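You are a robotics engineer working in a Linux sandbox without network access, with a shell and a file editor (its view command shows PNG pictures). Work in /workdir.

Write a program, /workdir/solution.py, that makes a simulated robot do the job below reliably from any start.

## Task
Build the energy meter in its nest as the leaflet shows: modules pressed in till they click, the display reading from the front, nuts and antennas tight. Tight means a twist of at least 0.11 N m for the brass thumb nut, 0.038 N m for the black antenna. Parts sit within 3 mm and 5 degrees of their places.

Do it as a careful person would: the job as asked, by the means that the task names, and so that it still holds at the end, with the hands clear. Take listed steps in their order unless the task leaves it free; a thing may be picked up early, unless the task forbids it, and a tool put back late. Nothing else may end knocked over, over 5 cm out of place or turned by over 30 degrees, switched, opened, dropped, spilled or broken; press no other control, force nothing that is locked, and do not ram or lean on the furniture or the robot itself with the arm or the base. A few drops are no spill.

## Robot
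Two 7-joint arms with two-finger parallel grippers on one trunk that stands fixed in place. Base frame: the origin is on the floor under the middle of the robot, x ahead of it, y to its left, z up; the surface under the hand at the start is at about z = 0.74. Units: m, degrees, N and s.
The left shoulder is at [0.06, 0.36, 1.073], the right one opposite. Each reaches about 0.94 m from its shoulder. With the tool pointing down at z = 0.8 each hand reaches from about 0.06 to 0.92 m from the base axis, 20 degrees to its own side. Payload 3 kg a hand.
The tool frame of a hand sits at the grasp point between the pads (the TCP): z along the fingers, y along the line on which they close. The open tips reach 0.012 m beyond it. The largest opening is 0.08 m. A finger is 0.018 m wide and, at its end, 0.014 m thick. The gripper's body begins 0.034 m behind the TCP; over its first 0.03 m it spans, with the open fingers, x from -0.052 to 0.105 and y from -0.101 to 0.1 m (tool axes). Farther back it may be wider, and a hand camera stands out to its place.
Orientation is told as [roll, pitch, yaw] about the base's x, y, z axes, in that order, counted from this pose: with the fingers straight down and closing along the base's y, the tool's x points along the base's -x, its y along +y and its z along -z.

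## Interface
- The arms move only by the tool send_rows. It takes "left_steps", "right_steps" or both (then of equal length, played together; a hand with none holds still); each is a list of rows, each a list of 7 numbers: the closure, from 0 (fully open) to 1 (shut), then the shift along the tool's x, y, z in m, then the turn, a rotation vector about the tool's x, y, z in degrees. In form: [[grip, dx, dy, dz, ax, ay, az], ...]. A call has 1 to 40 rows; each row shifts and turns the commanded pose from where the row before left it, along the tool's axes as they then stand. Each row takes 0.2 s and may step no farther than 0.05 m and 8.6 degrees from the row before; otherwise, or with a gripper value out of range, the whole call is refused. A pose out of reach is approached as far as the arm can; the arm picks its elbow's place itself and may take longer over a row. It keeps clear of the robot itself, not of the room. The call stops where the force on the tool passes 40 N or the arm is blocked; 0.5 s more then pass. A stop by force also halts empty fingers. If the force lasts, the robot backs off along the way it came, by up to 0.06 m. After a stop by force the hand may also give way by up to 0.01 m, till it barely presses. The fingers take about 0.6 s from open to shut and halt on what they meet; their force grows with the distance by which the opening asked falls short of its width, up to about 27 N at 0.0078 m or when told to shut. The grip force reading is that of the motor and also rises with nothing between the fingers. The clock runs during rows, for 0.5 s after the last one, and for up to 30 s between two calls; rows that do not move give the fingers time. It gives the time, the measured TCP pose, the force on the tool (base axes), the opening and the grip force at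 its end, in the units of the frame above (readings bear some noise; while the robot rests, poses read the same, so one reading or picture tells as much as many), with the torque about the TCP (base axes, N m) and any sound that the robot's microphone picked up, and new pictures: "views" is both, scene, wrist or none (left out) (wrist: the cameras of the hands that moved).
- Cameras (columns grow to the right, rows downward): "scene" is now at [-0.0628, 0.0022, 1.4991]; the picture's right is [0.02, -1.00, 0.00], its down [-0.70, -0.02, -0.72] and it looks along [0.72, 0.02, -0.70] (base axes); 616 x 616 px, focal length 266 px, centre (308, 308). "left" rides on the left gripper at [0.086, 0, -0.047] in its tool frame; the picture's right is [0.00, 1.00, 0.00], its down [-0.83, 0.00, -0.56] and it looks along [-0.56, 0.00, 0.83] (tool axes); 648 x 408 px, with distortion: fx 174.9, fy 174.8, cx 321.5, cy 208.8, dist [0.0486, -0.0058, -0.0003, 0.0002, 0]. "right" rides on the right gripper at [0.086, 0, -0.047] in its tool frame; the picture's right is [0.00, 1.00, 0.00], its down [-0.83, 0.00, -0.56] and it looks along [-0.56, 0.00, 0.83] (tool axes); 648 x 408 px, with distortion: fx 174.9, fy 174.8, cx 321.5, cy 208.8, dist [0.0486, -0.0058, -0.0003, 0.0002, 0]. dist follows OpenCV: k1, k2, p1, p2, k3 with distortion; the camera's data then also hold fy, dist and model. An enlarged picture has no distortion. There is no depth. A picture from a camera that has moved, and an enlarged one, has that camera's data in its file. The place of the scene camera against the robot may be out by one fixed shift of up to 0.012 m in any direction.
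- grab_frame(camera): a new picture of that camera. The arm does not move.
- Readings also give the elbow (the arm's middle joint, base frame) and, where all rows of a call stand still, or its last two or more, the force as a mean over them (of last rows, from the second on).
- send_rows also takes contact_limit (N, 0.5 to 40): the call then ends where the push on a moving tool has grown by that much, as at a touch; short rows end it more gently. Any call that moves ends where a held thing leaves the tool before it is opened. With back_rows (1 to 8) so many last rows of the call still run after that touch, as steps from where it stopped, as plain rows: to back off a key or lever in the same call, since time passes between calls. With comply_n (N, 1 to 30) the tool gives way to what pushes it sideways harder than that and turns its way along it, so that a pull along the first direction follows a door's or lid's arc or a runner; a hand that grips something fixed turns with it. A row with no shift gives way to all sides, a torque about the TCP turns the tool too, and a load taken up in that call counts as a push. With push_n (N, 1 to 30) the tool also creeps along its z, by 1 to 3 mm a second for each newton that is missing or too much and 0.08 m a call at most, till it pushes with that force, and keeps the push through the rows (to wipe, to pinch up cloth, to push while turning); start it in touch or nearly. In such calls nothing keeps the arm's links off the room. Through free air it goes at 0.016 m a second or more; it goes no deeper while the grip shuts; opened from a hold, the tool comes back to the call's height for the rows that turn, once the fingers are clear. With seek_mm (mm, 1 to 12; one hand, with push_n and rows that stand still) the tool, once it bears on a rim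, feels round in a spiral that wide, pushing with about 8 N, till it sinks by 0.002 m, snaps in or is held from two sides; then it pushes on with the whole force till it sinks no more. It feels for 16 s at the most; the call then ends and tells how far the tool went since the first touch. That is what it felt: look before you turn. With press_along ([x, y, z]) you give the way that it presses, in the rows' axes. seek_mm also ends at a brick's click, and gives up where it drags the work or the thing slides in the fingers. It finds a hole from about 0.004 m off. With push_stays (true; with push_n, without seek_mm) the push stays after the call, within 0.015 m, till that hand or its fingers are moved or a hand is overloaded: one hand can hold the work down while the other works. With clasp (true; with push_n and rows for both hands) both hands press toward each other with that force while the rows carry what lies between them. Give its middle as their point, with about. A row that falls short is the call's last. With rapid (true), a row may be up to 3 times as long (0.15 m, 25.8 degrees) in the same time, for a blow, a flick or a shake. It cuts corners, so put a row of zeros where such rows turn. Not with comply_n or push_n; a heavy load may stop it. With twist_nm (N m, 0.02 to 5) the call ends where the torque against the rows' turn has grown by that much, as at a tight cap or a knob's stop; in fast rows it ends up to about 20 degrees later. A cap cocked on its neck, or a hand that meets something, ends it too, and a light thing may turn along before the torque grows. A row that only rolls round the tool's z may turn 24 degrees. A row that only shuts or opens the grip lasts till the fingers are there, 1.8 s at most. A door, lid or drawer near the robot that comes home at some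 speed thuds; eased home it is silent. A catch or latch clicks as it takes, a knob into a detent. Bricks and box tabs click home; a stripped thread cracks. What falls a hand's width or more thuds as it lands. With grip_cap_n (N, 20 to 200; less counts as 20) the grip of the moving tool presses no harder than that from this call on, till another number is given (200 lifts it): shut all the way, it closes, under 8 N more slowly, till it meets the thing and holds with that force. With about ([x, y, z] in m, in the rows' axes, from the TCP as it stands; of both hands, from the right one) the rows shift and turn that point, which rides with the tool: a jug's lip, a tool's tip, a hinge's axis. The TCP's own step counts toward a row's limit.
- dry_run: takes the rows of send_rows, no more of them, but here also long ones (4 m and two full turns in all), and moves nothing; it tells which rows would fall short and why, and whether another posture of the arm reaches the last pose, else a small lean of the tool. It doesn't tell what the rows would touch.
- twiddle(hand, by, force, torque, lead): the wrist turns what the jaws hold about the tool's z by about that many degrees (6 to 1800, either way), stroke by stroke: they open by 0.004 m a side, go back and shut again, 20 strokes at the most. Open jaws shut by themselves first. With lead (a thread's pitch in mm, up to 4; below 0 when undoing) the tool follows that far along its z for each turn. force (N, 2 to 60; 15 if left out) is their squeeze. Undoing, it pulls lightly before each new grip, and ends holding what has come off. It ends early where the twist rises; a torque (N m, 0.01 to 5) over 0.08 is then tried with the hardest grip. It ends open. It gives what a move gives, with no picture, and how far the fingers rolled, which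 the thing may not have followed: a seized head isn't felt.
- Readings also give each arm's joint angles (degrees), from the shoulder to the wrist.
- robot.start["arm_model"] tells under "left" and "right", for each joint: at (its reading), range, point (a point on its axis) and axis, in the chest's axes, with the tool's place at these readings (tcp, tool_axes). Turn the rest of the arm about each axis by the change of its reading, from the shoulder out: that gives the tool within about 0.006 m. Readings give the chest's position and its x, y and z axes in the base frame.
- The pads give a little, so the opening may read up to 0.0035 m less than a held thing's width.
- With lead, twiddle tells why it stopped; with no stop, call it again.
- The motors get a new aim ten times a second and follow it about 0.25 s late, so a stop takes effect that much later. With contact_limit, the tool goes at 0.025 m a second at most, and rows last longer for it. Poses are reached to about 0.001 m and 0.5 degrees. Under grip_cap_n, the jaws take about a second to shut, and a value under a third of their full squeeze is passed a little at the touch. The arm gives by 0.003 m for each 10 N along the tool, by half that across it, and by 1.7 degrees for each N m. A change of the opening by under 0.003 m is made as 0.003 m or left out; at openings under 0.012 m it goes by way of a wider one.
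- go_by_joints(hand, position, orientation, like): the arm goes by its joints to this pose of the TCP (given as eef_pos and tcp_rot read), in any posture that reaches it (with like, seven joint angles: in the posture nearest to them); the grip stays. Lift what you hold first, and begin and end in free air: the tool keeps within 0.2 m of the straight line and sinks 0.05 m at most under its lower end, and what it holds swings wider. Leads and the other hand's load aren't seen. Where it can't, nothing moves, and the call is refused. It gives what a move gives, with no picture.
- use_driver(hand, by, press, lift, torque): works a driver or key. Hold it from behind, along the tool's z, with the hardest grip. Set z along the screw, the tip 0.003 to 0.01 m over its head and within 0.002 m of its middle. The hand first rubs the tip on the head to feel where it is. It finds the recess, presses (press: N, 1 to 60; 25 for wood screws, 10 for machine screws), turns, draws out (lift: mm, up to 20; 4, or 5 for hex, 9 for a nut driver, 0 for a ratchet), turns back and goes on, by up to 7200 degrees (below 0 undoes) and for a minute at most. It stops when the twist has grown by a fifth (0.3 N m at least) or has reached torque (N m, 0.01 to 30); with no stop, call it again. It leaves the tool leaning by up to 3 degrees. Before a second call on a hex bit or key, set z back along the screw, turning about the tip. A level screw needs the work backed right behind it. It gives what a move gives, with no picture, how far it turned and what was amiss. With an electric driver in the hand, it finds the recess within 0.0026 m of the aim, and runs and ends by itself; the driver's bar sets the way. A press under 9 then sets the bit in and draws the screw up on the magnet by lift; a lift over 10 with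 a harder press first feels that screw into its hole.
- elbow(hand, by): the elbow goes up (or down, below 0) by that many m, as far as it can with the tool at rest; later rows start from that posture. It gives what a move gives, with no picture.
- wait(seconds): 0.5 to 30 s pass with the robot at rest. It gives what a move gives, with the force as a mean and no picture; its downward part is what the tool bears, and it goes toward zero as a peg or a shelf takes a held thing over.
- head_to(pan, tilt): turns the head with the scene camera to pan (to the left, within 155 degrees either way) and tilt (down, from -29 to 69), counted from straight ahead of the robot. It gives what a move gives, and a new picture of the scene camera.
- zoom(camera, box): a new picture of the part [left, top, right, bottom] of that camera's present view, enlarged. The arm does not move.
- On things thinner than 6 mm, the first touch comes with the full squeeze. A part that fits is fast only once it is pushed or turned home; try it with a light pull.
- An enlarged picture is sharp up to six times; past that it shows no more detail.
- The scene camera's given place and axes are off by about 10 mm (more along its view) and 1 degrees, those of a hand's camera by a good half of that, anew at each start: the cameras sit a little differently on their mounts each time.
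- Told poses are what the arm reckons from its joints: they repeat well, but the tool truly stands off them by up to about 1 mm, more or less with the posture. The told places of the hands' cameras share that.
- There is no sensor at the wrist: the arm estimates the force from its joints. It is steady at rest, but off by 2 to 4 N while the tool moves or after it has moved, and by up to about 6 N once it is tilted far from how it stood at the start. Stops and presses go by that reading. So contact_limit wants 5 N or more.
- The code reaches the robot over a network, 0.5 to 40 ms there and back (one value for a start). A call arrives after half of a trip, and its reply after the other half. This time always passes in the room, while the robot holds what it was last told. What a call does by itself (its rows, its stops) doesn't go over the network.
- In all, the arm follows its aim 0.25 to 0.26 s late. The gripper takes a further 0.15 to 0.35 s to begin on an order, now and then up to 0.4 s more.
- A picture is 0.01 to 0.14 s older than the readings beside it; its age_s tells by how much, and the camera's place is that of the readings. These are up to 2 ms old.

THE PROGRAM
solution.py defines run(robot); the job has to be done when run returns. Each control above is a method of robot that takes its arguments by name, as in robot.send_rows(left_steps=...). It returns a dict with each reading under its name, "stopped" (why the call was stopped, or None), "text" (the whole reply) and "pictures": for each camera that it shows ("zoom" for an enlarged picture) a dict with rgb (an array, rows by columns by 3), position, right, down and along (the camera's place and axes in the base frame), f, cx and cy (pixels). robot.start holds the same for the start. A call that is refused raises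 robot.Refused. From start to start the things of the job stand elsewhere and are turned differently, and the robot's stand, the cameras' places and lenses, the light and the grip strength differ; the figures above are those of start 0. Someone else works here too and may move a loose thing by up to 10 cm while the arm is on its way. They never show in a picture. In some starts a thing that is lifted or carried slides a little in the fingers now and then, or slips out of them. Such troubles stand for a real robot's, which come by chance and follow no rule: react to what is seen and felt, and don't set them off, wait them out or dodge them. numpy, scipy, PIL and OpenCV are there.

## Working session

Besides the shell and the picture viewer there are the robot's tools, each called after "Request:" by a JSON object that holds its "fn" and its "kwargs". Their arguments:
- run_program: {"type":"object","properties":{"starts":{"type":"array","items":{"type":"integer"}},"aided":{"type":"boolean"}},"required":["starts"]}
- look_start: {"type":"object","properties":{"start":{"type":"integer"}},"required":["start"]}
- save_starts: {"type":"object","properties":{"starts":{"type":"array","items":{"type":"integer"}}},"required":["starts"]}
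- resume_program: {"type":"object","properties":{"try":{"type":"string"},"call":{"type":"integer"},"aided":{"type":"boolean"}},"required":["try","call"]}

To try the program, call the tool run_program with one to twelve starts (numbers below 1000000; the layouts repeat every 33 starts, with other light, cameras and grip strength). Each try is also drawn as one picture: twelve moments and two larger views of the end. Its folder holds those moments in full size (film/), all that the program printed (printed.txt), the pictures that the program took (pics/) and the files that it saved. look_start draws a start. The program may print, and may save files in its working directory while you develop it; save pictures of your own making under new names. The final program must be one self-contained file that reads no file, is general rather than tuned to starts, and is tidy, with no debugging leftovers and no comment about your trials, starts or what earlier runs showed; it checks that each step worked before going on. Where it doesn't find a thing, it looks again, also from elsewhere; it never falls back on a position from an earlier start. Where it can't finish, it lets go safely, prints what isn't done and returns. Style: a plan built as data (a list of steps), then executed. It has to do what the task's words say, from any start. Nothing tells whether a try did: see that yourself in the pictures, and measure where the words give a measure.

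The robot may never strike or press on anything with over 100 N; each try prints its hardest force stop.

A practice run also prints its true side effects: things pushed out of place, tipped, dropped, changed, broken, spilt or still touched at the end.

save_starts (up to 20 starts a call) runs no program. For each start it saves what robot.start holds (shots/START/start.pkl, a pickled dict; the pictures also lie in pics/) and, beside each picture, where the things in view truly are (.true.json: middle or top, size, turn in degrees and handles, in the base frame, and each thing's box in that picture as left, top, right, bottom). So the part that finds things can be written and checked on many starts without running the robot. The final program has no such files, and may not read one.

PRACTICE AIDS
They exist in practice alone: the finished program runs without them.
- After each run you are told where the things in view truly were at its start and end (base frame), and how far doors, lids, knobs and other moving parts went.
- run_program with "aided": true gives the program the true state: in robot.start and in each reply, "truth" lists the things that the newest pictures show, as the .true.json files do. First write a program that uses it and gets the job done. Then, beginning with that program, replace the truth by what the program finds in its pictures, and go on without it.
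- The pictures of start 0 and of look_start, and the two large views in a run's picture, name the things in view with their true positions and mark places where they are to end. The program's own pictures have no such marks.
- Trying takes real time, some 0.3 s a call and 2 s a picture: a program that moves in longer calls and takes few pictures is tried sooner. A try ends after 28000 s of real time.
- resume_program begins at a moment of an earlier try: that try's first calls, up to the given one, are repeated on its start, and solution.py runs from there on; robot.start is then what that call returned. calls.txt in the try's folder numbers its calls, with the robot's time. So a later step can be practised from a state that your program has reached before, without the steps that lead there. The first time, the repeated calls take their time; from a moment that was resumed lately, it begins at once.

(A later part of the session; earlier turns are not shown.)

Request:
{"fn": "run_program", "kwargs": {"starts": [20,21,22,23,24,25,26,27,28,29,30,31], "aided": false}}

```text
start 20: the program ran to its end; ended at 2575 s after 1102 calls; force stops 0; side effects: none; picture: runs/025_start20/film.png
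truly, at the start (base frame, m): green power board middle [0.735, 0.27, 0.765], turned -90.0 degrees; purple logic board middle [0.521, 0.312, 0.754], turned 33.0 degrees; white meter cover middle [0.467, 0.112, 0.749], turned 113.0 degrees; cream spacer middle [0.478, -0.135, 0.752], turned 68.0 degrees; cream spacer middle [0.489, -0.166, 0.752], turned 26.0 degrees; cream spacer middle [0.782, 0.027, 0.76], turned 70.0 degrees; cream spacer middle [0.656, -0.264, 0.76], turned 112.0 degrees; black supply module middle [0.747, -0.125, 0.756], turned -90.0 degrees; blue transformer middle [0.912, -0.275, 0.747], turned -37.0 degrees; blue transformer middle [0.803, -0.216, 0.747], turned -101.0 degrees; blue transformer middle [0.802, -0.11, 0.747], turned 8.0 degrees; display module middle [0.68, -0.145, 0.754], turned -90.0 degrees; brown radio module middle [0.662, -0.203, 0.754], turned 1.0 degrees; brass thumb nut middle [0.56, -0.115, 0.754], turned -90.0 degrees; brass thumb nut middle [0.579, -0.148, 0.754], turned 75.0 degrees; brass thumb nut middle [0.56, -0.219, 0.754], turned -90.0 degrees
truly, at the end (base frame, m): green power board middle [0.644, 0.039, 0.77], turned -90.0 degrees; purple logic board middle [0.644, 0.039, 0.794], turned -90.0 degrees; white meter cover middle [0.644, 0.055, 0.798], turned -90.0 degrees; cream spacer middle [0.665, 0.119, 0.775], turned 10.0 degrees; cream spacer middle [0.665, -0.01, 0.775], turned -110.0 degrees; cream spacer middle [0.624, 0.12, 0.775], turned -38.0 degrees; cream spacer middle [0.624, -0.01, 0.775], turned -79.0 degrees; black supply module middle [0.644, 0.093, 0.772], turned -90.0 degrees; blue transformer middle [0.644, 0.037, 0.773], turned 90.0 degrees; blue transformer middle [0.644,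 0.061, 0.773], turned 90.0 degrees; display module middle [0.644, 0.087, 0.796], turned -90.0 degrees; brown radio module middle [0.644, 0.017, 0.796], turned -89.0 degrees; brass thumb nut middle [0.666, 0.12, 0.813], turned -140.0 degrees; brass thumb nut middle [0.624, 0.12, 0.813], turned -44.0 degrees; brass thumb nut middle [0.666, -0.01, 0.813], turned -19.0 degrees; brass thumb nut middle [0.624, -0.01, 0.813], turned 82.0 degrees
press transformer: no hand gets at the transformer where it was
lay spacer: the spacer is not where it was seen

start 21: the program ran to its end; ended at 2677 s after 1221 calls; force stops 0; side effects: none; picture: runs/025_start21/film.png
truly, at the start (base frame, m): green power board middle [0.785, 0.27, 0.765], turned -90.0 degrees; purple logic board middle [0.697, 0.27, 0.763], turned -90.0 degrees; white meter cover middle [0.589, 0.218, 0.757], turned 112.0 degrees; cream spacer middle [0.825, -0.258, 0.76], turned 180.0 degrees; cream spacer middle [0.818, 0.096, 0.76], turned -47.0 degrees; cream spacer middle [0.534, -0.137, 0.752], turned -79.0 degrees; cream spacer middle [0.701, -0.308, 0.76], turned 36.0 degrees; black supply module middle [0.779, -0.128, 0.756], turned -125.0 degrees; blue transformer middle [0.871, -0.268, 0.747], turned 12.0 degrees; blue transformer middle [0.628, -0.319, 0.752], turned -90.0 degrees; blue transformer middle [0.734, -0.299, 0.755], turned -78.0 degrees; display module middle [0.73, -0.145, 0.754], turned -90.0 degrees; brown radio module middle [0.73, -0.215, 0.754], turned -90.0 degrees; brass thumb nut middle [0.601, -0.098, 0.754], turned -162.0 degrees; brass thumb nut middle [0.61, -0.167, 0.754], turned -90.0 degrees; brass thumb nut middle [0.61, -0.219,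 0.754], turned -90.0 degrees
truly, at the end (base frame, m): green power board middle [0.694, 0.04, 0.77], turned -90.0 degrees; purple logic board middle [0.695, 0.041, 0.794], turned -90.0 degrees; white meter cover middle [0.694, 0.056, 0.798], turned -90.0 degrees; cream spacer middle [0.715, -0.009, 0.775], turned -1.0 degrees; cream spacer middle [0.715, 0.12, 0.775], turned -146.0 degrees; cream spacer middle [0.673, 0.12, 0.775], turned -169.0 degrees; cream spacer middle [0.673, -0.01, 0.775], turned 24.0 degrees; black supply module middle [0.694, 0.094, 0.772], turned -90.0 degrees; blue transformer middle [0.694, 0.038, 0.773], turned 90.0 degrees; blue transformer middle [0.694, 0.014, 0.773], turned 90.0 degrees; blue transformer middle [0.694, 0.062, 0.773], turned -90.0 degrees; display module middle [0.695, 0.089, 0.796], turned -90.0 degrees; brown radio module middle [0.695, 0.019, 0.796], turned -90.0 degrees; brass thumb nut middle [0.715, 0.12, 0.813], turned 171.0 degrees; brass thumb nut middle [0.673, 0.12, 0.813], turned 18.0 degrees; brass thumb nut middle [0.715, -0.01, 0.813], turned 128.0 degrees
lay spacer: the spacer is not where it was seen
screw thumb nut: the thumb nut has slipped from the fingers
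screw thumb nut: the left arm was stopped: stopped in row 20 (left hand): the held thing left the tool; the commanded pose is now the measured one
screw thumb nut: the left arm was stopped: stopped in row 17 (left hand): the held thing left the tool; the commanded pose is now the measured one

start 22: the program ran to its end; ended at 2937 s after 1347 calls; force stops 0; side effects: none; picture: runs/025_start22/film.png
truly, at the start (base frame, m): green power board middle [0.735, 0.27, 0.765], turned -90.0 degrees; purple logic board middle [0.559, 0.305, 0.754], turned -48.0 degrees; white meter cover middle [0.44, 0.0, 0.749], turned 62.0 degrees; cream spacer middle [0.777, 0.071, 0.76], turned -163.0 degrees; cream spacer middle [0.465, -0.121, 0.752], turned -52.0 degrees; cream spacer middle [0.747, -0.25, 0.76], turned -96.0 degrees; cream spacer middle [0.713, -0.214, 0.76], turned -69.0 degrees; black supply module middle [0.725, -0.141, 0.756], turned -30.0 degrees; blue transformer middle [0.798, 0.025, 0.751], turned 0.0 degrees; blue transformer middle [0.78, -0.121, 0.755], turned 2.0 degrees; blue transformer middle [0.84, -0.21, 0.747], turned -19.0 degrees; display module middle [0.68, -0.145, 0.754], turned -90.0 degrees; brown radio module middle [0.68, -0.215, 0.754], turned -90.0 degrees; brass thumb nut middle [0.56, -0.115, 0.754], turned -90.0 degrees; brass thumb nut middle [0.56, -0.167, 0.754], turned -90.0 degrees; brass thumb nut middle [0.56, -0.219, 0.754], turned -90.0 degrees
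truly, at the end (base frame, m): green power board middle [0.645, 0.039, 0.77], turned -90.0 degrees; purple logic board middle [0.644, 0.039, 0.794], turned -90.0 degrees; white meter cover middle [0.645, 0.055, 0.798], turned -90.0 degrees; cream spacer middle [0.624, 0.12, 0.775], turned 112.0 degrees; cream spacer middle [0.665, 0.119, 0.776], turned -116.0 degrees; cream spacer middle [0.623, -0.011, 0.775], turned 69.0 degrees; cream spacer middle [0.665, -0.01, 0.776], turned -145.0 degrees; black supply module middle [0.645, 0.093, 0.772], turned -90.0 degrees; blue transformer middle [0.645, 0.013, 0.773], turned -90.0 degrees; blue transformer middle [0.645, 0.061, 0.773], turned -90.0 degrees; blue transformer middle [0.645, 0.037, 0.773], turned -90.0 degrees; display module middle [0.644, 0.087, 0.796], turned -90.0 degrees; brown radio module middle [0.644, 0.017, 0.796], turned -90.0 degrees; brass thumb nut middle [0.665, 0.12, 0.813], turned 164.0 degrees; brass thumb nut middle [0.623, 0.12, 0.813], turned 146.0 degrees; brass thumb nut middle [0.665, -0.01, 0.813], turned 86.0 degrees
press transformer: the left arm was stopped: stopped in row 9 (left hand): the held thing left the tool; the commanded pose is now the measured one
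press transformer: the left arm was stopped: stopped in row 21 (left hand): the held thing left the tool; the commanded pose is now the measured one
lay spacer: the spacer is not where it was seen
screw thumb nut: the right arm was stopped: stopped in row 9 (right hand): the held thing left the tool; the commanded pose is now the measured one

start 23: the program ran to its end; ended at 2860 s after 1332 calls; force stops 0; side effects: none; picture: runs/025_start23/film.png
truly, at the start (base frame, m): green power board middle [0.785, 0.22, 0.765], turned -90.0 degrees; purple logic board middle [0.697, 0.22, 0.763], turned -90.0 degrees; white meter cover middle [0.556, 0.208, 0.753], turned -68.0 degrees; cream spacer middle [0.822, -0.233, 0.76], turned -99.0 degrees; cream spacer middle [0.742, -0.302, 0.76], turned -9.0 degrees; cream spacer middle [0.733, -0.368, 0.752], turned 70.0 degrees; cream spacer middle [0.622, -0.245, 0.76], turned -3.0 degrees; black supply module middle [0.797, -0.175, 0.756], turned -90.0 degrees; blue transformer middle [0.848, 0.096, 0.747], turned -74.0 degrees; blue transformer middle [0.907, -0.25, 0.747], turned 92.0 degrees; blue transformer middle [0.852, -0.037, 0.747], turned 27.0 degrees; display module middle [0.73, -0.195, 0.754], turned -90.0 degrees; brown radio module middle [0.73, -0.265, 0.754], turned -90.0 degrees; brass thumb nut middle [0.61, -0.165, 0.754], turned -90.0 degrees; brass thumb nut middle [0.629, -0.203, 0.754], turned 25.0 degrees; brass thumb nut middle [0.624, -0.285, 0.754], turned -92.0 degrees
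truly, at the end (base frame, m): green power board middle [0.694, -0.009, 0.77], turned -90.0 degrees; purple logic board middle [0.694, -0.011, 0.794], turned -90.0 degrees; white meter cover middle [0.695, 0.005, 0.798], turned -90.0 degrees; cream spacer middle [0.674, 0.07, 0.775], turned 156.0 degrees; cream spacer middle [0.715, -0.061, 0.775], turned 155.0 degrees; cream spacer middle [0.674, -0.06, 0.775], turned -113.0 degrees; cream spacer middle [0.716, 0.07, 0.775], turned -50.0 degrees; black supply module middle [0.694, 0.045, 0.772], turned -90.0 degrees; blue transformer middle [0.694, -0.011, 0.773], turned -90.0 degrees; blue transformer middle [0.694, -0.035, 0.773], turned 90.0 degrees; blue transformer middle [0.694, 0.013, 0.773], turned -90.0 degrees; display module middle [0.694, 0.037, 0.796], turned -90.0 degrees; brown radio module middle [0.695, -0.033, 0.796], turned -89.0 degrees; brass thumb nut middle [0.715, 0.07, 0.813], turned -134.0 degrees; brass thumb nut middle [0.673, 0.07, 0.813], turned -51.0 degrees; brass thumb nut middle [0.715, -0.06, 0.813], turned 66.0 degrees
lay power board: the left arm was stopped: stopped in row 7 (left hand): the held thing left the tool; the commanded pose is now the measured one
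press supply module: the supply module is not where it was seen
press transformer: the fingers do not get down to the transformer
press transformer: no hand gets at the transformer where it was
press transformer: the right arm was stopped: stopped in row 31 (right hand): the held thing left the tool; the commanded pose is now the measured one
press transformer: 32 is not a number from 1 to 30
lay spacer: the right arm was stopped: stopped in row 17 (right hand): the held thing left the tool; the commanded pose is now the measured one
lay spacer: the right arm was stopped: stopped in row 29 (right hand): the held thing left the tool; the commanded pose is now the measured one

start 24: the program ran to its end; ended at 2739 s after 1290 calls; force stops 0; side effects: none; picture: runs/025_start24/film.png
truly, at the start (base frame, m): green power board middle [0.522, 0.213, 0.748], turned 77.0 degrees; purple logic board middle [0.697, 0.27, 0.763], turned -90.0 degrees; white meter cover middle [0.509, -0.044, 0.749], turned -103.0 degrees; cream spacer middle [0.865, -0.223, 0.752], turned -27.0 degrees; cream spacer middle [0.677, -0.322, 0.752], turned -28.0 degrees; cream spacer middle [0.495, -0.241, 0.752], turned -78.0 degrees; cream spacer middle [0.827, -0.062, 0.76], turned -82.0 degrees; black supply module middle [0.797, -0.125, 0.756], turned -90.0 degrees; blue transformer middle [0.706, -0.283, 0.755], turned -138.0 degrees; blue transformer middle [0.823, -0.322, 0.751], turned -71.0 degrees; blue transformer middle [0.887, -0.301, 0.747], turned -7.0 degrees; display module middle [0.711, -0.162, 0.754], turned -64.0 degrees; brown radio module middle [0.73, -0.215, 0.754], turned -90.0 degrees; brass thumb nut middle [0.61, -0.115, 0.754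], turned -90.0 degrees; brass thumb nut middle [0.61, -0.167, 0.754], turned -90.0 degrees; brass thumb nut middle [0.61, -0.219, 0.754], turned -90.0 degrees
truly, at the end (base frame, m): green power board middle [0.694, 0.039, 0.77], turned -90.0 degrees; purple logic board middle [0.694, 0.039, 0.794], turned -90.0 degrees; white meter cover middle [0.694, 0.055, 0.798], turned -90.0 degrees; cream spacer middle [0.674, 0.119, 0.775], turned 155.0 degrees; cream spacer middle [0.673, -0.011, 0.775], turned -160.0 degrees; cream spacer middle [0.716, -0.01, 0.775], turned -45.0 degrees; cream spacer middle [0.716, 0.119, 0.775], turned -138.0 degrees; black supply module middle [0.694, 0.093, 0.772], turned -90.0 degrees; blue transformer middle [0.694, 0.061, 0.773], turned 90.0 degrees; blue transformer middle [0.694, 0.037, 0.773], turned 91.0 degrees; blue transformer middle [0.694, 0.013, 0.773], turned 90.0 degrees; display module middle [0.694, 0.087, 0.796], turned -90.0 degrees; brown radio module middle [0.694, 0.017, 0.796], turned -90.0 degrees; brass thumb nut middle [0.716, 0.12, 0.813], turned 127.0 degrees; brass thumb nut middle [0.674, 0.12, 0.813], turned -133.0 degrees; brass thumb nut middle [0.716, -0.01, 0.813], turned -3.0 degrees
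press supply module: the supply module has been moved
solution.py:2156: UserWarning: Gimbal lock detected. Setting third angle to zero since it is not possible to uniquely determine all angles.
  _wrap(_G,'plan_move',lambda m,t,*a: L('  plan %.0fs'%t,m.arm.name,DT(a[2]@m.grasp),'>',DT(m.goal@m.grasp),'w',m.width,'last',m.last,'cost %.1f'%m.cost))
press transformer: no hand gets at the transformer where it was
lay spacer: the spacer is not where it was seen
screw antenna: the antenna has turned in the fingers

start 25: the program ran to its end; ended at 2929 s after 1382 calls; force stops 0; side effects: none; picture: runs/025_start25/film.png
truly, at the start (base frame, m): green power board middle [0.735, 0.37, 0.765], turned -90.0 degrees; purple logic board middle [0.46, 0.336, 0.751], turned -15.0 degrees; white meter cover middle [0.495, 0.118, 0.753], turned 82.0 degrees; cream spacer middle [0.775, 0.203, 0.76], turned 11.0 degrees; cream spacer middle [0.911, -0.106, 0.752], turned 129.0 degrees; cream spacer middle [0.356, -0.12, 0.752], turned -128.0 degrees; cream spacer middle [0.749, 0.01, 0.76], turned 139.0 degrees; black supply module middle [0.758, -0.042, 0.756], turned 176.0 degrees; blue transformer middle [0.667, -0.174, 0.755], turned 146.0 degrees; blue transformer middle [0.799, 0.171, 0.751], turned 0.0 degrees; blue transformer middle [0.52, -0.196, 0.753], turned -180.0 degrees; display module middle [0.697, -0.037, 0.754], turned 127.0 degrees; brown radio module middle [0.697, -0.111, 0.754], turned -130.0 degrees; brass thumb nut middle [0.56, -0.015, 0.754], turned -90.0 degrees; brass thumb nut middle [0.568, -0.06, 0.754], turned 52.0 degrees; brass thumb nut middle [0.56, -0.119, 0.754], turned -90.0 degrees
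truly, at the end (base frame, m): green power board middle [0.645, 0.139, 0.77], turned -90.0 degrees; purple logic board middle [0.644, 0.139, 0.794], turned -90.0 degrees; white meter cover middle [0.645, 0.154, 0.798], turned -90.0 degrees; cream spacer middle [0.665, 0.22, 0.775], turned -97.0 degrees; cream spacer middle [0.624, 0.089, 0.775], turned 6.0 degrees; cream spacer middle [0.665, 0.089, 0.775], turned 112.0 degrees; cream spacer middle [0.624, 0.219, 0.775], turned -106.0 degrees; black supply module middle [0.645, 0.193, 0.772], turned -90.0 degrees; blue transformer middle [0.645, 0.161, 0.773], turned -90.0 degrees; blue transformer middle [0.645, 0.113, 0.773], turned -91.0 degrees; blue transformer middle [0.645, 0.137, 0.773], turned -90.0 degrees; display module middle [0.644, 0.187, 0.796], turned -90.0 degrees; brown radio module middle [0.644, 0.117, 0.796], turned -90.0 degrees; brass thumb nut middle [0.665, 0.22, 0.813], turned 128.0 degrees; brass thumb nut middle [0.623, 0.219, 0.813], turned -68.0 degrees; brass thumb nut middle [0.665, 0.09, 0.813], turned 17.0 degrees
press transformer: no hand gets at the transformer where it was
press transformer: the transformer has been moved
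press transformer: no hand gets at the transformer where it was
press transformer: no hand gets at the transformer where it was
press transformer: no hand gets at the transformer where it was
press transformer: no hand gets at the transformer where it was
press transformer: the radio module is not where it was seen
lay spacer: the antenna does not get behind the part
lay spacer: no hand gets at the spacer where it was
press radio module: the radio module has been moved
press radio module: 32 is not a number from 1 to 30
lay cover: the cover does not go into its place

start 26: the program ran to its end; ended at 2496 s after 1060 calls; force stops 0; side effects: none; picture: runs/025_start26/film.png
truly, at the start (base frame, m): green power board middle [0.735, 0.27, 0.765], turned -90.0 degrees; purple logic board middle [0.647, 0.27, 0.763], turned -90.0 degrees; white meter cover middle [0.423, 0.044, 0.749], turned -51.0 degrees; cream spacer middle [0.38, -0.247, 0.752], turned -85.0 degrees; cream spacer middle [0.447, -0.242, 0.752], turned -105.0 degrees; cream spacer middle [0.47, -0.152, 0.752], turned 122.0 degrees; cream spacer middle [0.476, -0.28, 0.752], turned 152.0 degrees; black supply module middle [0.747, -0.125, 0.756], turned -90.0 degrees; blue transformer middle [0.775, 0.027, 0.755], turned -47.0 degrees; blue transformer middle [0.746, -0.296, 0.755], turned -88.0 degrees; blue transformer middle [0.433, -0.136, 0.747], turned 37.0 degrees; display module middle [0.663, -0.16, 0.754], turned 164.0 degrees; brown radio module middle [0.68, -0.215, 0.754], turned -90.0 degrees; brass thumb nut middle [0.56, -0.115, 0.754], turned -90.0 degrees; brass thumb nut middle [0.577, -0.149, 0.754], turned -34.0 degrees; brass thumb nut middle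 [0.56, -0.219, 0.754], turned -90.0 degrees
truly, at the end (base frame, m): green power board middle [0.645, 0.04, 0.77], turned -90.0 degrees; purple logic board middle [0.644, 0.04, 0.794], turned -90.0 degrees; white meter cover middle [0.644, 0.055, 0.798], turned -90.0 degrees; cream spacer middle [0.624, -0.011, 0.775], turned -176.0 degrees; cream spacer middle [0.623, 0.119, 0.775], turned 25.0 degrees; cream spacer middle [0.665, 0.119, 0.775], turned -133.0 degrees; cream spacer middle [0.665, -0.01, 0.776], turned 1.0 degrees; black supply module middle [0.645, 0.094, 0.772], turned -90.0 degrees; blue transformer middle [0.645, 0.062, 0.773], turned 90.0 degrees; blue transformer middle [0.645, 0.014, 0.773], turned 90.0 degrees; blue transformer middle [0.645, 0.038, 0.773], turned 90.0 degrees; display module middle [0.644, 0.088, 0.796], turned -90.0 degrees; brown radio module middle [0.644, 0.018, 0.796], turned -90.0 degrees; brass thumb nut middle [0.665, 0.119, 0.813], turned 55.0 degrees; brass thumb nut middle [0.623, 0.119, 0.813], turned -34.0 degrees; brass thumb nut middle [0.665, -0.011, 0.813], turned 113.0 degrees
press display: the right arm was stopped: stopped in row 5 (right hand): the held thing left the tool; the commanded pose is now the measured one

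start 27: the program ran to its end; ended at 1045 s after 725 calls; force stops 0; side effects: none; picture: runs/025_start27/film.png
truly, at the start (base frame, m): green power board middle [0.728, 0.231, 0.765], turned 95.0 degrees; purple logic board middle [0.647, 0.27, 0.763], turned -90.0 degrees; white meter cover middle [0.482, 0.205, 0.753], turned 41.0 degrees; cream spacer middle [0.862, -0.29, 0.752], turned 37.0 degrees; cream spacer middle [0.824, -0.212, 0.752], turned 118.0 degrees; cream spacer middle [0.484, -0.282, 0.752], turned -15.0 degrees; cream spacer middle [0.757, -0.238, 0.76], turned 22.0 degrees; black supply module middle [0.747, -0.125, 0.756], turned -90.0 degrees; blue transformer middle [0.783, -0.06, 0.755], turned 4.0 degrees; blue transformer middle [0.707, -0.326, 0.747], turned 48.0 degrees; blue transformer middle [0.656, -0.276, 0.755], turned 163.0 degrees; display module middle [0.68, -0.145, 0.754], turned -90.0 degrees; brown radio module middle [0.68, -0.215, 0.754], turned -90.0 degrees; brass thumb nut middle [0.568, -0.102, 0.754], turned -154.0 degrees; brass thumb nut middle [0.572, -0.175, 0.754], turned -119.0 degrees; brass thumb nut middle [0.56, -0.219, 0.754], turned -90.0 degrees
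truly, at the end (base frame, m): green power board middle [0.644, 0.041, 0.77], turned -90.0 degrees; purple logic board middle [0.647, 0.27, 0.763], turned -90.0 degrees; white meter cover middle [0.482, 0.205, 0.753], turned 41.0 degrees; cream spacer middle [0.862, -0.29, 0.752], turned 37.0 degrees; cream spacer middle [0.824, -0.212, 0.752], turned 118.0 degrees; cream spacer middle [0.484, -0.282, 0.752], turned -15.0 degrees; cream spacer middle [0.757, -0.238, 0.76], turned 22.0 degrees; black supply module middle [0.644, 0.095, 0.772], turned -90.0 degrees; blue transformer middle [0.644, 0.063, 0.773], turned -90.0 degrees; blue transformer middle [0.707, -0.326, 0.747], turned 48.0 degrees; blue transformer middle [0.644, 0.039, 0.773], turned -90.0 degrees; display module middle [0.68, -0.145, 0.754], turned -90.0 degrees; brown radio module middle [0.68, -0.215, 0.754], turned -90.0 degrees; brass thumb nut middle [0.568, -0.102, 0.754], turned -154.0 degrees; brass thumb nut middle [0.572, -0.175, 0.754], turned -119.0 degrees; brass thumb nut middle [0.56, -0.219, 0.754], turned -90.0 degrees
lay power board: no power board is to be seen
lay power board: no power board is to be seen
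lay power board: no power board is to be seen
press supply module: the supply module is not where it was seen
press transformer: no hand gets at the transformer where it was
solution.py:2156: UserWarning: Gimbal lock detected. Setting third angle to zero since it is not possible to uniquely determine all angles.
  _wrap(_G,'plan_move',lambda m,t,*a: L('  plan %.0fs'%t,m.arm.name,DT(a[2]@m.grasp),'>',DT(m.goal@m.grasp),'w',m.width,'last',m.last,'cost %.1f'%m.cost))
press transformer: no hand gets at the transformer where it was
press transformer: no hand gets at the transformer where it was
press transformer: no hand gets at the transformer where it was
press transformer: no hand gets at the transformer where it was
press transformer: no hand gets at the transformer where it was
press transformer: no hand gets at the transformer where it was
press transformer: no hand gets at the transformer where it was
press transformer: no hand gets at the transformer where it was
press transformer: no hand gets at the transformer where it was
press transformer: no hand gets at the transformer where it was
press transformer: no hand gets at the transformer where it was
press transformer: no hand gets at the transformer where it was
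press transformer: the transformer is not where it was seen

start 28: the program ran to its end; ended at 2629 s after 1179 calls; force stops 0; side effects: none; picture: runs/025_start28/film.png
truly, at the start (base frame, m): green power board middle [0.735, 0.32, 0.765], turned -90.0 degrees; purple logic board middle [0.647, 0.32, 0.763], turned -90.0 degrees; white meter cover middle [0.4, 0.374, 0.749], turned -123.0 degrees; cream spacer middle [0.795, 0.07, 0.752], turned 161.0 degrees; cream spacer middle [0.366, -0.179, 0.752], turned -125.0 degrees; cream spacer middle [0.716, -0.117, 0.76], turned 18.0 degrees; cream spacer middle [0.484, -0.275, 0.752], turned 172.0 degrees; black supply module middle [0.747, -0.075, 0.756], turned -90.0 degrees; blue transformer middle [0.784, -0.129, 0.755], turned -16.0 degrees; blue transformer middle [0.474, -0.109, 0.747], turned 44.0 degrees; blue transformer middle [0.679, -0.275, 0.747], turned 8.0 degrees; display module middle [0.68, -0.095, 0.754], turned -90.0 degrees; brown radio module middle [0.68, -0.165, 0.754], turned -90.0 degrees; brass thumb nut middle [0.563, -0.049, 0.754], turned 90.0 degrees; brass thumb nut middle [0.56, -0.117, 0.754], turned -90.0 degrees; brass thumb nut middle [0.56, -0.169, 0.754], turned -90.0 degrees
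truly, at the end (base frame, m): green power board middle [0.644, 0.09, 0.77], turned -90.0 degrees; purple logic board middle [0.644, 0.091, 0.794], turned -90.0 degrees; white meter cover middle [0.644, 0.106, 0.798], turned -90.0 degrees; cream spacer middle [0.665, 0.17, 0.775], turned 128.0 degrees; cream spacer middle [0.665, 0.04, 0.775], turned 147.0 degrees; cream spacer middle [0.623, 0.171, 0.775], turned -148.0 degrees; cream spacer middle [0.624, 0.04, 0.775], turned -38.0 degrees; black supply module middle [0.644, 0.144, 0.772], turned -90.0 degrees; blue transformer middle [0.644, 0.112, 0.773], turned -90.0 degrees; blue transformer middle [0.644, 0.088, 0.773], turned -90.0 degrees; blue transformer middle [0.644, 0.064, 0.773], turned -90.0 degrees; display module middle [0.644, 0.139, 0.796], turned -90.0 degrees; brown radio module middle [0.644, 0.069, 0.796], turned -89.0 degrees; brass thumb nut middle [0.665, 0.17, 0.813], turned 85.0 degrees; brass thumb nut middle [0.623, 0.17, 0.813], turned 130.0 degrees; brass thumb nut middle [0.665, 0.04, 0.813], turned -8.0 degrees
lay power board: the power board is not where it was seen
press supply module: the supply module is not where it was seen
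lay spacer: the spacer is not where it was seen
press display: the display is not where it was seen

start 29: the program ran to its end; ended at 2465 s after 1065 calls; force stops 0; side effects: none; picture: runs/025_start29/film.png
truly, at the start (base frame, m): green power board middle [0.785, 0.32, 0.765], turned -90.0 degrees; purple logic board middle [0.59, 0.311, 0.754], turned 97.0 degrees; white meter cover middle [0.547, 0.129, 0.753], turned 157.0 degrees; cream spacer middle [0.815, 0.025, 0.76], turned -62.0 degrees; cream spacer middle [0.795, -0.216, 0.76], turned -97.0 degrees; cream spacer middle [0.807, -0.009, 0.76], turned -168.0 degrees; cream spacer middle [0.469, -0.068, 0.752], turned 150.0 degrees; black supply module middle [0.797, -0.075, 0.756], turned -90.0 degrees; blue transformer middle [0.562, -0.088, 0.75], turned -168.0 degrees; blue transformer middle [0.778, -0.251, 0.755], turned -128.0 degrees; blue transformer middle [0.846, -0.049, 0.751], turned 0.0 degrees; display module middle [0.73, -0.095, 0.754], turned -90.0 degrees; brown radio module middle [0.73, -0.165, 0.754], turned -90.0 degrees; brass thumb nut middle [0.61, -0.065, 0.754], turned -90.0 degrees; brass thumb nut middle [0.61, -0.117, 0.754], turned -90.0 degrees; brass thumb nut middle [0.61, -0.169, 0.754], turned -90.0 degrees
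truly, at the end (base frame, m): green power board middle [0.693, 0.09, 0.77], turned -90.0 degrees; purple logic board middle [0.694, 0.089, 0.794], turned -90.0 degrees; white meter cover middle [0.694, 0.104, 0.798], turned -90.0 degrees; cream spacer middle [0.715, 0.169, 0.775], turned 47.0 degrees; cream spacer middle [0.673, 0.039, 0.775], turned 69.0 degrees; cream spacer middle [0.674, 0.169, 0.775], turned 3.0 degrees; cream spacer middle [0.715, 0.039, 0.775], turned 29.0 degrees; black supply module middle [0.693, 0.144, 0.772], turned -90.0 degrees; blue transformer middle [0.693, 0.088, 0.773], turned 91.0 degrees; blue transformer middle [0.694, 0.064, 0.773], turned 90.0 degrees; blue transformer middle [0.693, 0.112, 0.773], turned 90.0 degrees; display module middle [0.694, 0.137, 0.796], turned -90.0 degrees; brown radio module middle [0.693, 0.067, 0.796], turned -90.0 degrees; brass thumb nut middle [0.715, 0.169, 0.813], turned -131.0 degrees; brass thumb nut middle [0.673, 0.169, 0.813], turned -28.0 degrees; brass thumb nut middle [0.715, 0.039, 0.813], turned 128.0 degrees

start 30: the program ran to its end; ended at 2321 s after 1000 calls; force stops 0; side effects: none; picture: runs/025_start30/film.png
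truly, at the start (base frame, m): green power board middle [0.735, 0.32, 0.765], turned -90.0 degrees; purple logic board middle [0.647, 0.32, 0.763], turned -90.0 degrees; white meter cover middle [0.504, 0.267, 0.753], turned -144.0 degrees; cream spacer middle [0.488, -0.114, 0.752], turned -57.0 degrees; cream spacer middle [0.814, -0.165, 0.752], turned 108.0 degrees; cream spacer middle [0.8, -0.04, 0.746], turned -81.0 degrees; cream spacer middle [0.477, -0.261, 0.752], turned 104.0 degrees; black supply module middle [0.747, -0.075, 0.756], turned -90.0 degrees; blue transformer middle [0.602, -0.144, 0.755], turned 179.0 degrees; blue transformer middle [0.355, -0.16, 0.747], turned -52.0 degrees; blue transformer middle [0.699, -0.22, 0.755], turned 134.0 degrees; display module middle [0.68, -0.095, 0.754], turned -90.0 degrees; brown radio module middle [0.699, -0.146, 0.754], turned -31.0 degrees; brass thumb nut middle [0.56, -0.065, 0.754], turned -90.0 degrees; brass thumb nut middle [0.56, -0.117, 0.754], turned -90.0 degrees; brass thumb nut middle [0.56, -0.169, 0.754], turned -90.0 degrees
truly, at the end (base frame, m): green power board middle [0.644, 0.09, 0.77], turned -90.0 degrees; purple logic board middle [0.644, 0.089, 0.794], turned -90.0 degrees; white meter cover middle [0.644, 0.105, 0.798], turned -90.0 degrees; cream spacer middle [0.665, 0.17, 0.775], turned 167.0 degrees; cream spacer middle [0.623, 0.169, 0.775], turned 64.0 degrees; cream spacer middle [0.623, 0.04, 0.775], turned 67.0 degrees; cream spacer middle [0.665, 0.04, 0.775], turned 58.0 degrees; black supply module middle [0.644, 0.144, 0.772], turned -90.0 degrees; blue transformer middle [0.644, 0.112, 0.773], turned -90.0 degrees; blue transformer middle [0.644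, 0.064, 0.773], turned 90.0 degrees; blue transformer middle [0.644, 0.088, 0.773], turned -90.0 degrees; display module middle [0.644, 0.137, 0.796], turned -90.0 degrees; brown radio module middle [0.644, 0.067, 0.796], turned -91.0 degrees; brass thumb nut middle [0.666, 0.17, 0.813], turned 143.0 degrees; brass thumb nut middle [0.624, 0.17, 0.813], turned 75.0 degrees; brass thumb nut middle [0.665, 0.04, 0.813], turned -81.0 degrees
lay spacer: the spacer is not where it was seen

start 31: the program ran to its end; ended at 696 s after 544 calls; force stops 0; side effects: pressed on wallx+ with the arm or base; picture: runs/025_start31/film.png
truly, at the start (base frame, m): green power board middle [0.784, 0.267, 0.765], turned 170.0 degrees; purple logic board middle [0.541, -0.038, 0.752], turned 1.0 degrees; white meter cover middle [0.533, 0.097, 0.753], turned 28.0 degrees; cream spacer middle [0.882, -0.25, 0.752], turned 129.0 degrees; cream spacer middle [0.688, -0.328, 0.76], turned -156.0 degrees; cream spacer middle [0.849, -0.093, 0.752], turned -84.0 degrees; cream spacer middle [0.847, -0.3, 0.746], turned -90.0 degrees; black supply module middle [0.797, -0.175, 0.756], turned -90.0 degrees; blue transformer middle [0.56, -0.171, 0.747], turned -8.0 degrees; blue transformer middle [0.922, -0.253, 0.747], turned -169.0 degrees; blue transformer middle [0.795, -0.087, 0.755], turned 112.0 degrees; display module middle [0.73, -0.195, 0.754], turned -90.0 degrees; brown radio module middle [0.73, -0.265, 0.754], turned -90.0 degrees; brass thumb nut middle [0.601, -0.148, 0.754], turned -54.0 degrees; brass thumb nut middle [0.61, -0.217, 0.754], turned -90.0 degrees; brass thumb nut middle [0.61, -0.269, 0.754], turned -90.0 degrees
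truly, at the end (base frame, m): green power board middle [0.784, 0.267, 0.765], turned 170.0 degrees; purple logic board middle [0.541, -0.038, 0.752], turned 1.0 degrees; white meter cover middle [0.533, 0.097, 0.753], turned 28.0 degrees; cream spacer middle [0.882, -0.25, 0.752], turned 129.0 degrees; cream spacer middle [0.688, -0.328, 0.76], turned -156.0 degrees; cream spacer middle [0.849, -0.093, 0.752], turned -84.0 degrees; cream spacer middle [0.847, -0.3, 0.746], turned -90.0 degrees; black supply module middle [0.797, -0.175, 0.756], turned -90.0 degrees; blue transformer middle [0.56, -0.171, 0.747], turned -8.0 degrees; blue transformer middle [0.922, -0.253, 0.747], turned -169.0 degrees; blue transformer middle [0.795, -0.087, 0.755], turned 112.0 degrees; display module middle [0.73, -0.195, 0.754], turned -90.0 degrees; brown radio module middle [0.73, -0.265, 0.754], turned -90.0 degrees; brass thumb nut middle [0.601, -0.148, 0.754], turned -54.0 degrees; brass thumb nut middle [0.61, -0.217, 0.754], turned -90.0 degrees; brass thumb nut middle [0.61, -0.269, 0.754], turned -90.0 degrees
take bearings: the nest is not to be seen
take bearings: the nest is not to be seen
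take bearings: the nest is not to be seen
take bearings: the nest is not to be seen
take bearings: the nest is not to be seen
take bearings: the nest is not to be seen
take bearings: the nest is not to be seen
take bearings: the nest is not to be seen
take bearings: the nest is not to be seen
take bearings: the nest is not to be seen
take bearings: the left arm was stopped: stopped in row 1 (left hand): the arm was blocked; the commanded pose is now the measured one
take bearings: the left arm was stopped: stopped in row 3 (left hand): the arm was blocked; the commanded pose is now the measured one
take bearings: the nest is not to be seen
take bearings: the nest is not to be seen
```

```bash
cd /workdir/dev; for s in 20 21 22 23 24 25 26 27 28 29 30 31; do echo "$s $(grep -E 'RESULT|GAVE|TIME' ../runs/025_start$s/log.txt | xargs)"; done; grep -h -o "heard[^|]*" ../runs/025_start*/log.txt | sort | uniq -c; cut -c1-220 ../runs/025_start31/log.txt | head -70
```

```text
20 1100 6468s RESULT True
21 1219 6195s RESULT True
22 1345 6581s RESULT True
23 1330 6756s RESULT True
24 1288 6144s RESULT True
25 1380 6834s RESULT True
26 1058 6104s RESULT True
27 723 1912s !! GAVE UP 7 723 1912s RESULT False
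28 1176 6336s RESULT True
29 1063 6150s RESULT True
30 998 5936s RESULT True
31 541 911s !! GAVE UP 0 541 911s RESULT False
     63 heard: snap
      1 heard: thud
   0    0s SNAP 0 call 0 rss 103 cpu 0
   0    0s STEP 0 take bearings
   7   10s   fit calibrate None 0.87 [-1.1  4.4  9.8] y0.3 t0.4 moved [-1.11  4.36  9.78] [ 0.21 -0.32  0.26]
  15   20s   fit calibrate None 0.60 [-4.   1.2  5. ] y0.1 t0.3 moved [-4.04  1.24  5.03] [0.01 0.28 0.07]
  18   33s   mat [672.1   0.9 756.9] y-0.1 t0.6
  22   41s   fit find_nest NEST 0.88 [696.1 -12.2 757.6] y-89.8 t0.0 moved [0.   0.01 0.04] [-0.   -0.   -0.04]
  22   41s   nest [696.1 -12.2 757.6] y-89.8 t0.0 -89.81 tool [ 672.9   27.8 1020. ] [-89.9   0.1   0.3]
  26   45s   fit find_nest NEST 0.92 [694.9 -11.5 756.2] y-89.8 t0.3 moved [-0.04 -0.03 -0.47] [-0.31  0.    0.01]
  26   45s   nest [694.9 -11.5 756.2] y-89.8 t0.3 -89.81 tool [674.4 -73.3 949.5] [-109.7    0.1    0. ]
  30   49s   fit find_nest NEST 0.91 [695.7 -11.  757.1] y-89.8 t0.3 moved [ 0.08 -0.18 -0.65] [-0.21 -0.15  0.  ]
  30   49s   nest [695.7 -11.  757.1] y-89.8 t0.3 -89.78 tool [696.4  39.6 907.1] [-90.    0.1  -0.1]
  34   54s   fit find_nest NEST 0.85 [696.1  -9.9 757. ] y-89.8 t0.2 moved [ 0.1   0.04 -0.13] [ 0.12 -0.15  0.06]
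  34   54s   nest [696.1  -9.9 757. ] y-89.8 t0.2 -89.78 tool [644.5 -12.3 907.1] [-0.3 -0.1 -0.1]
  34   54s   lsq [ 0.11  0.29  0.17 -0.81  1.9  -0.93 -0.14] [-0.4  -0.5  -0.38  0.01  0.04 -0.1   0.08  0.37  0.36  0.39 -0.2   0.04  0.31  0.11  0.02  0.08  0.69  0.05]
  34   54s   trued [695.3 -10.3 739.7] y0.0 t0.0 0.05
  37   58s    . elbow left [-10.2, -29.5, -5.7, 159.2, -3.3, 50.2, -12.9]
  41   63s !! take bearings: the nest is not to be seen 
  50   79s   fit calibrate None 0.99 [-1.2  4.1 10. ] y0.2 t0.3 moved [-1.2   4.15  9.96] [ 0.01 -0.27  0.22]
  58   97s   fit calibrate None 0.64 [-4.5  2.1  4.5] y-0.2 t0.8 moved [-4.54  2.08  4.53] [ 0.63  0.47 -0.24]
  61  116s   mat [671.7   0.9 757. ] y-0.1 t0.6
  65  126s   fit find_nest NEST 0.89 [695.9 -11.2 756.8] y-89.9 t0.0 moved [ 0.01 -0.   -0.02] [-0.    0.    0.01]
  65  126s   nest [695.9 -11.2 756.8] y-89.9 t0.0 -89.85 tool [ 671.6   27.6 1019.6] [-90.1   0.    0.2]
  69  129s   fit find_nest NEST 0.93 [695.2 -10.6 756.5] y-89.9 t0.1 moved [-0.01  0.01 -0.14] [-0.1   0.02  0.02]
  69  129s   nest [695.2 -10.6 756.5] y-89.9 t0.1 -89.86 tool [673.1 -72.5 949. ] [-110.2    0.1    0. ]
  73  133s   fit find_nest NEST 0.95 [695.8 -10.5 756.9] y-89.8 t0.1 moved [ 0.02 -0.08 -0.22] [-0.06 -0.04  0.  ]
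  73  133s   nest [695.8 -10.5 756.9] y-89.8 t0.1 -89.80 tool [696.2  40.4 906.7] [-90.2  -0.1  -0.2]
  77  138s   fit find_nest NEST 0.85 [695.5 -10.  756.7] y-89.9 t0.1 moved [-0.07  0.02  0.08] [0.06 0.12 0.02]
  77  138s   nest [695.5 -10.  756.7] y-89.9 t0.1 -89.86 tool [644.4 -10.7 905.8] [ 0.3 -0.  -0. ]
  77  138s   lsq [ 0.05  0.05  0.18 -0.49  0.83 -0.1  -0.16] [-0.16 -0.13 -0.24 -0.17  0.27 -0.1   0.24  0.04  0.32 -0.06  0.04  0.19 -0.07  0.09 -0.07  0.04  0.82 -0.09]
  77  138s   trued [695.4 -10.4 739.7] y-0.0 t0.0 -0.02
  80  142s    . elbow left [-4.5, -29.8, -11.6, 158.9, -7.4, 50.7, -9.8]
  84  147s !! take bearings: the nest is not to be seen 
  93  161s   fit calibrate None 0.99 [-1.5  3.9 10.1] y0.1 t0.2 moved [-1.5   3.89 10.09] [-0.14 -0.12  0.13]
 101  178s   fit calibrate None 0.56 [-3.9  1.7  5.4] y-0.2 t0.3 moved [-3.93  1.73  5.45] [ 0.23  0.12 -0.15]
 104  198s   mat [671.6   0.9 757.3] y-0.1 t0.6
 108  207s   fit find_nest NEST 0.88 [695.5 -10.2 757.4] y-90.0 t0.0 moved [ 0.01  0.02 -0.12] [0. 0. 0.]
 108  207s   nest [695.5 -10.2 757.4] y-90.0 t0.0 -89.96 tool [ 671.1   27.8 1020.3] [-90.1   0.   -0. ]
 112  212s   fit find_nest NEST 0.94 [695.3 -10.5 756.1] y-90.0 t0.2 moved [ 0.   -0.13 -0.7 ] [-0.24 -0.01  0.01]
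 112  212s   nest [695.3 -10.5 756.1] y-90.0 t0.2 -90.03 tool [673.  -71.7 950.3] [-110.1   -0.1    0.4]
 116  216s   fit find_nest NEST 0.93 [695.4 -10.2 756.9] y-90.0 t0.0 moved [ 0.01  0.01 -0.  ] [ 0.03 -0.02 -0.  ]
 116  216s   nest [695.4 -10.2 756.9] y-90.0 t0.0 -89.97 tool [694.7  41.3 907.3] [-90.   -0.1   0.1]
 120  221s   fit find_nest NEST 0.85 [695.2 -10.5 756.6] y-90.0 t0.2 moved [-0.1   0.02  0.13] [ 0.02  0.21 -0.01]
 120  221s   nest [695.2 -10.5 756.6] y-90.0 t0.2 -90.01 tool [643.6 -10.7 907.1] [ 0.  -0.2  0.1]
 120  221s   lsq [ 0.02  0.01 -0.02 -0.3  -0.16 -0.87 -0.03] [-0.09 -0.15 -1.15 -1.11  0.05 -0.13  0.26  0.56  0.9   0.18  0.    0.17 -0.16 -0.36  0.08 -0.01  1.08 -0.04]
 120  221s   trued [695.2 -10.4 739.6] y0.0 t0.0 0.01
 123  225s    . elbow left [3.4, -30.9, -19.8, 158.7, -12.8, 51.5, -5.7]
 127  230s !! take bearings: the nest is not to be seen 
 136  245s   fit calibrate None 0.99 [-1.4  3.9 10. ] y0.1 t0.2 moved [-1.42  3.91 10.04] [-0.13 -0.16  0.14]
 144  262s   fit calibrate None 0.60 [-3.8  1.8  5.3] y-0.1 t0.3 moved [-3.84  1.83  5.34] [ 0.27  0.1  -0.13]
 147  280s   mat [671.7   0.9 757.1] y-0.1 t0.6
 151  289s   fit find_nest NEST 0.92 [695.6 -10.6 756.8] y-89.9 t0.0 moved [-0.01 -0.02 -0.07] [-0.    0.   -0.05]
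 151  289s   nest [695.6 -10.6 756.8] y-89.9 t0.0 -89.93 tool [ 672.4   28.5 1020.8] [-89.8  -0.   -0.2]
 155  293s   fit find_nest NEST 0.93 [695.3 -10.4 756. ] y-90.0 t0.3 moved [ 0.04 -0.11 -0.66] [-0.25 -0.06  0.01]
 155  293s   nest [695.3 -10.4 756. ] y-90.0 t0.3 -89.98 tool [674.2 -71.2 949.1] [-109.9   -0.2    0.2]
 159  297s   fit find_nest NEST 0.95 [695.5 -10.  757. ] y-89.9 t0.1 moved [0.06 0.05 0.11] [ 0.05 -0.09 -0.  ]
 159  297s   nest [695.5 -10.  757. ] y-89.9 t0.1 -89.95 tool [696.   40.9 907.1] [-90.1  -0.2   0.2]
 163  303s   fit find_nest NEST 0.86 [695.2 -10.1 756.5] y-90.0 t0.1 moved [-0.08  0.02  0.1 ] [0.04 0.13 0.  ]
 163  303s   nest [695.2 -10.1 756.5] y-90.0 t0.1 -89.97 tool [644.3 -10.2 906.7] [ 0.1 -0.1 -0.2]
 163  303s   lsq [ 0.07  0.02  0.02 -0.43  0.46 -0.28 -0.06] [-0.16 -0.22 -1.21 -1.05 -0.01 -0.07  0.32  0.64  1.21  0.37 -0.11  0.09 -0.15 -0.34  0.   -0.15  0.78 -0.02]
 163  303s   trued [695.2 -10.2 739.5] y0.0 t0.0 0.01
 166  307s    . elbow left [9.9, -32.3, -26.5, 158.5, -17.4, 52.3, -2.1]
 170  312s !! take bearings: the nest is not to be seen 
 179  329s   fit calibrate None 0.99 [-1.5  3.9  9.8] y0.1 t0.2 moved [-1.52  3.86  9.85] [-0.11 -0.13  0.12]
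 187  346s   fit calibrate None 0.62 [-4.   1.8  5.3] y-0.2 t0.3 moved [-3.96  1.84  5.29] [ 0.28  0.14 -0.16]
 190  366s   mat [672.    0.9 757. ] y-0.1 t0.5
 194  375s   fit find_nest NEST 0.88 [695.5 -10.8 756.9] y-90.0 t0.0 moved [ 0.01 -0.   -0.03] [-0.    0.   -0.07]
 194  375s   nest [695.5 -10.8 756.9] y-90.0 t0.0 -90.00 tool [ 672.6   28.1 1019.9] [-89.8   0.1  -0.1]
 197  378s    . elbow left [31.1, 44.2, 5.8, 70.6, -4.2, 65.3, -72.8]
 199  380s   fit find_nest NEST 0.94 [695.3 -10.7 756. ] y-90.0 t0.3 moved [-0.02 -0.1  -0.65] [-0.27  0.03  0.01]
 199  380s   nest [695.3 -10.7 756. ] y-90.0 t0.3 -90.03 tool [674.1 -71.7 949.2] [-109.9   -0.1    0. ]
```

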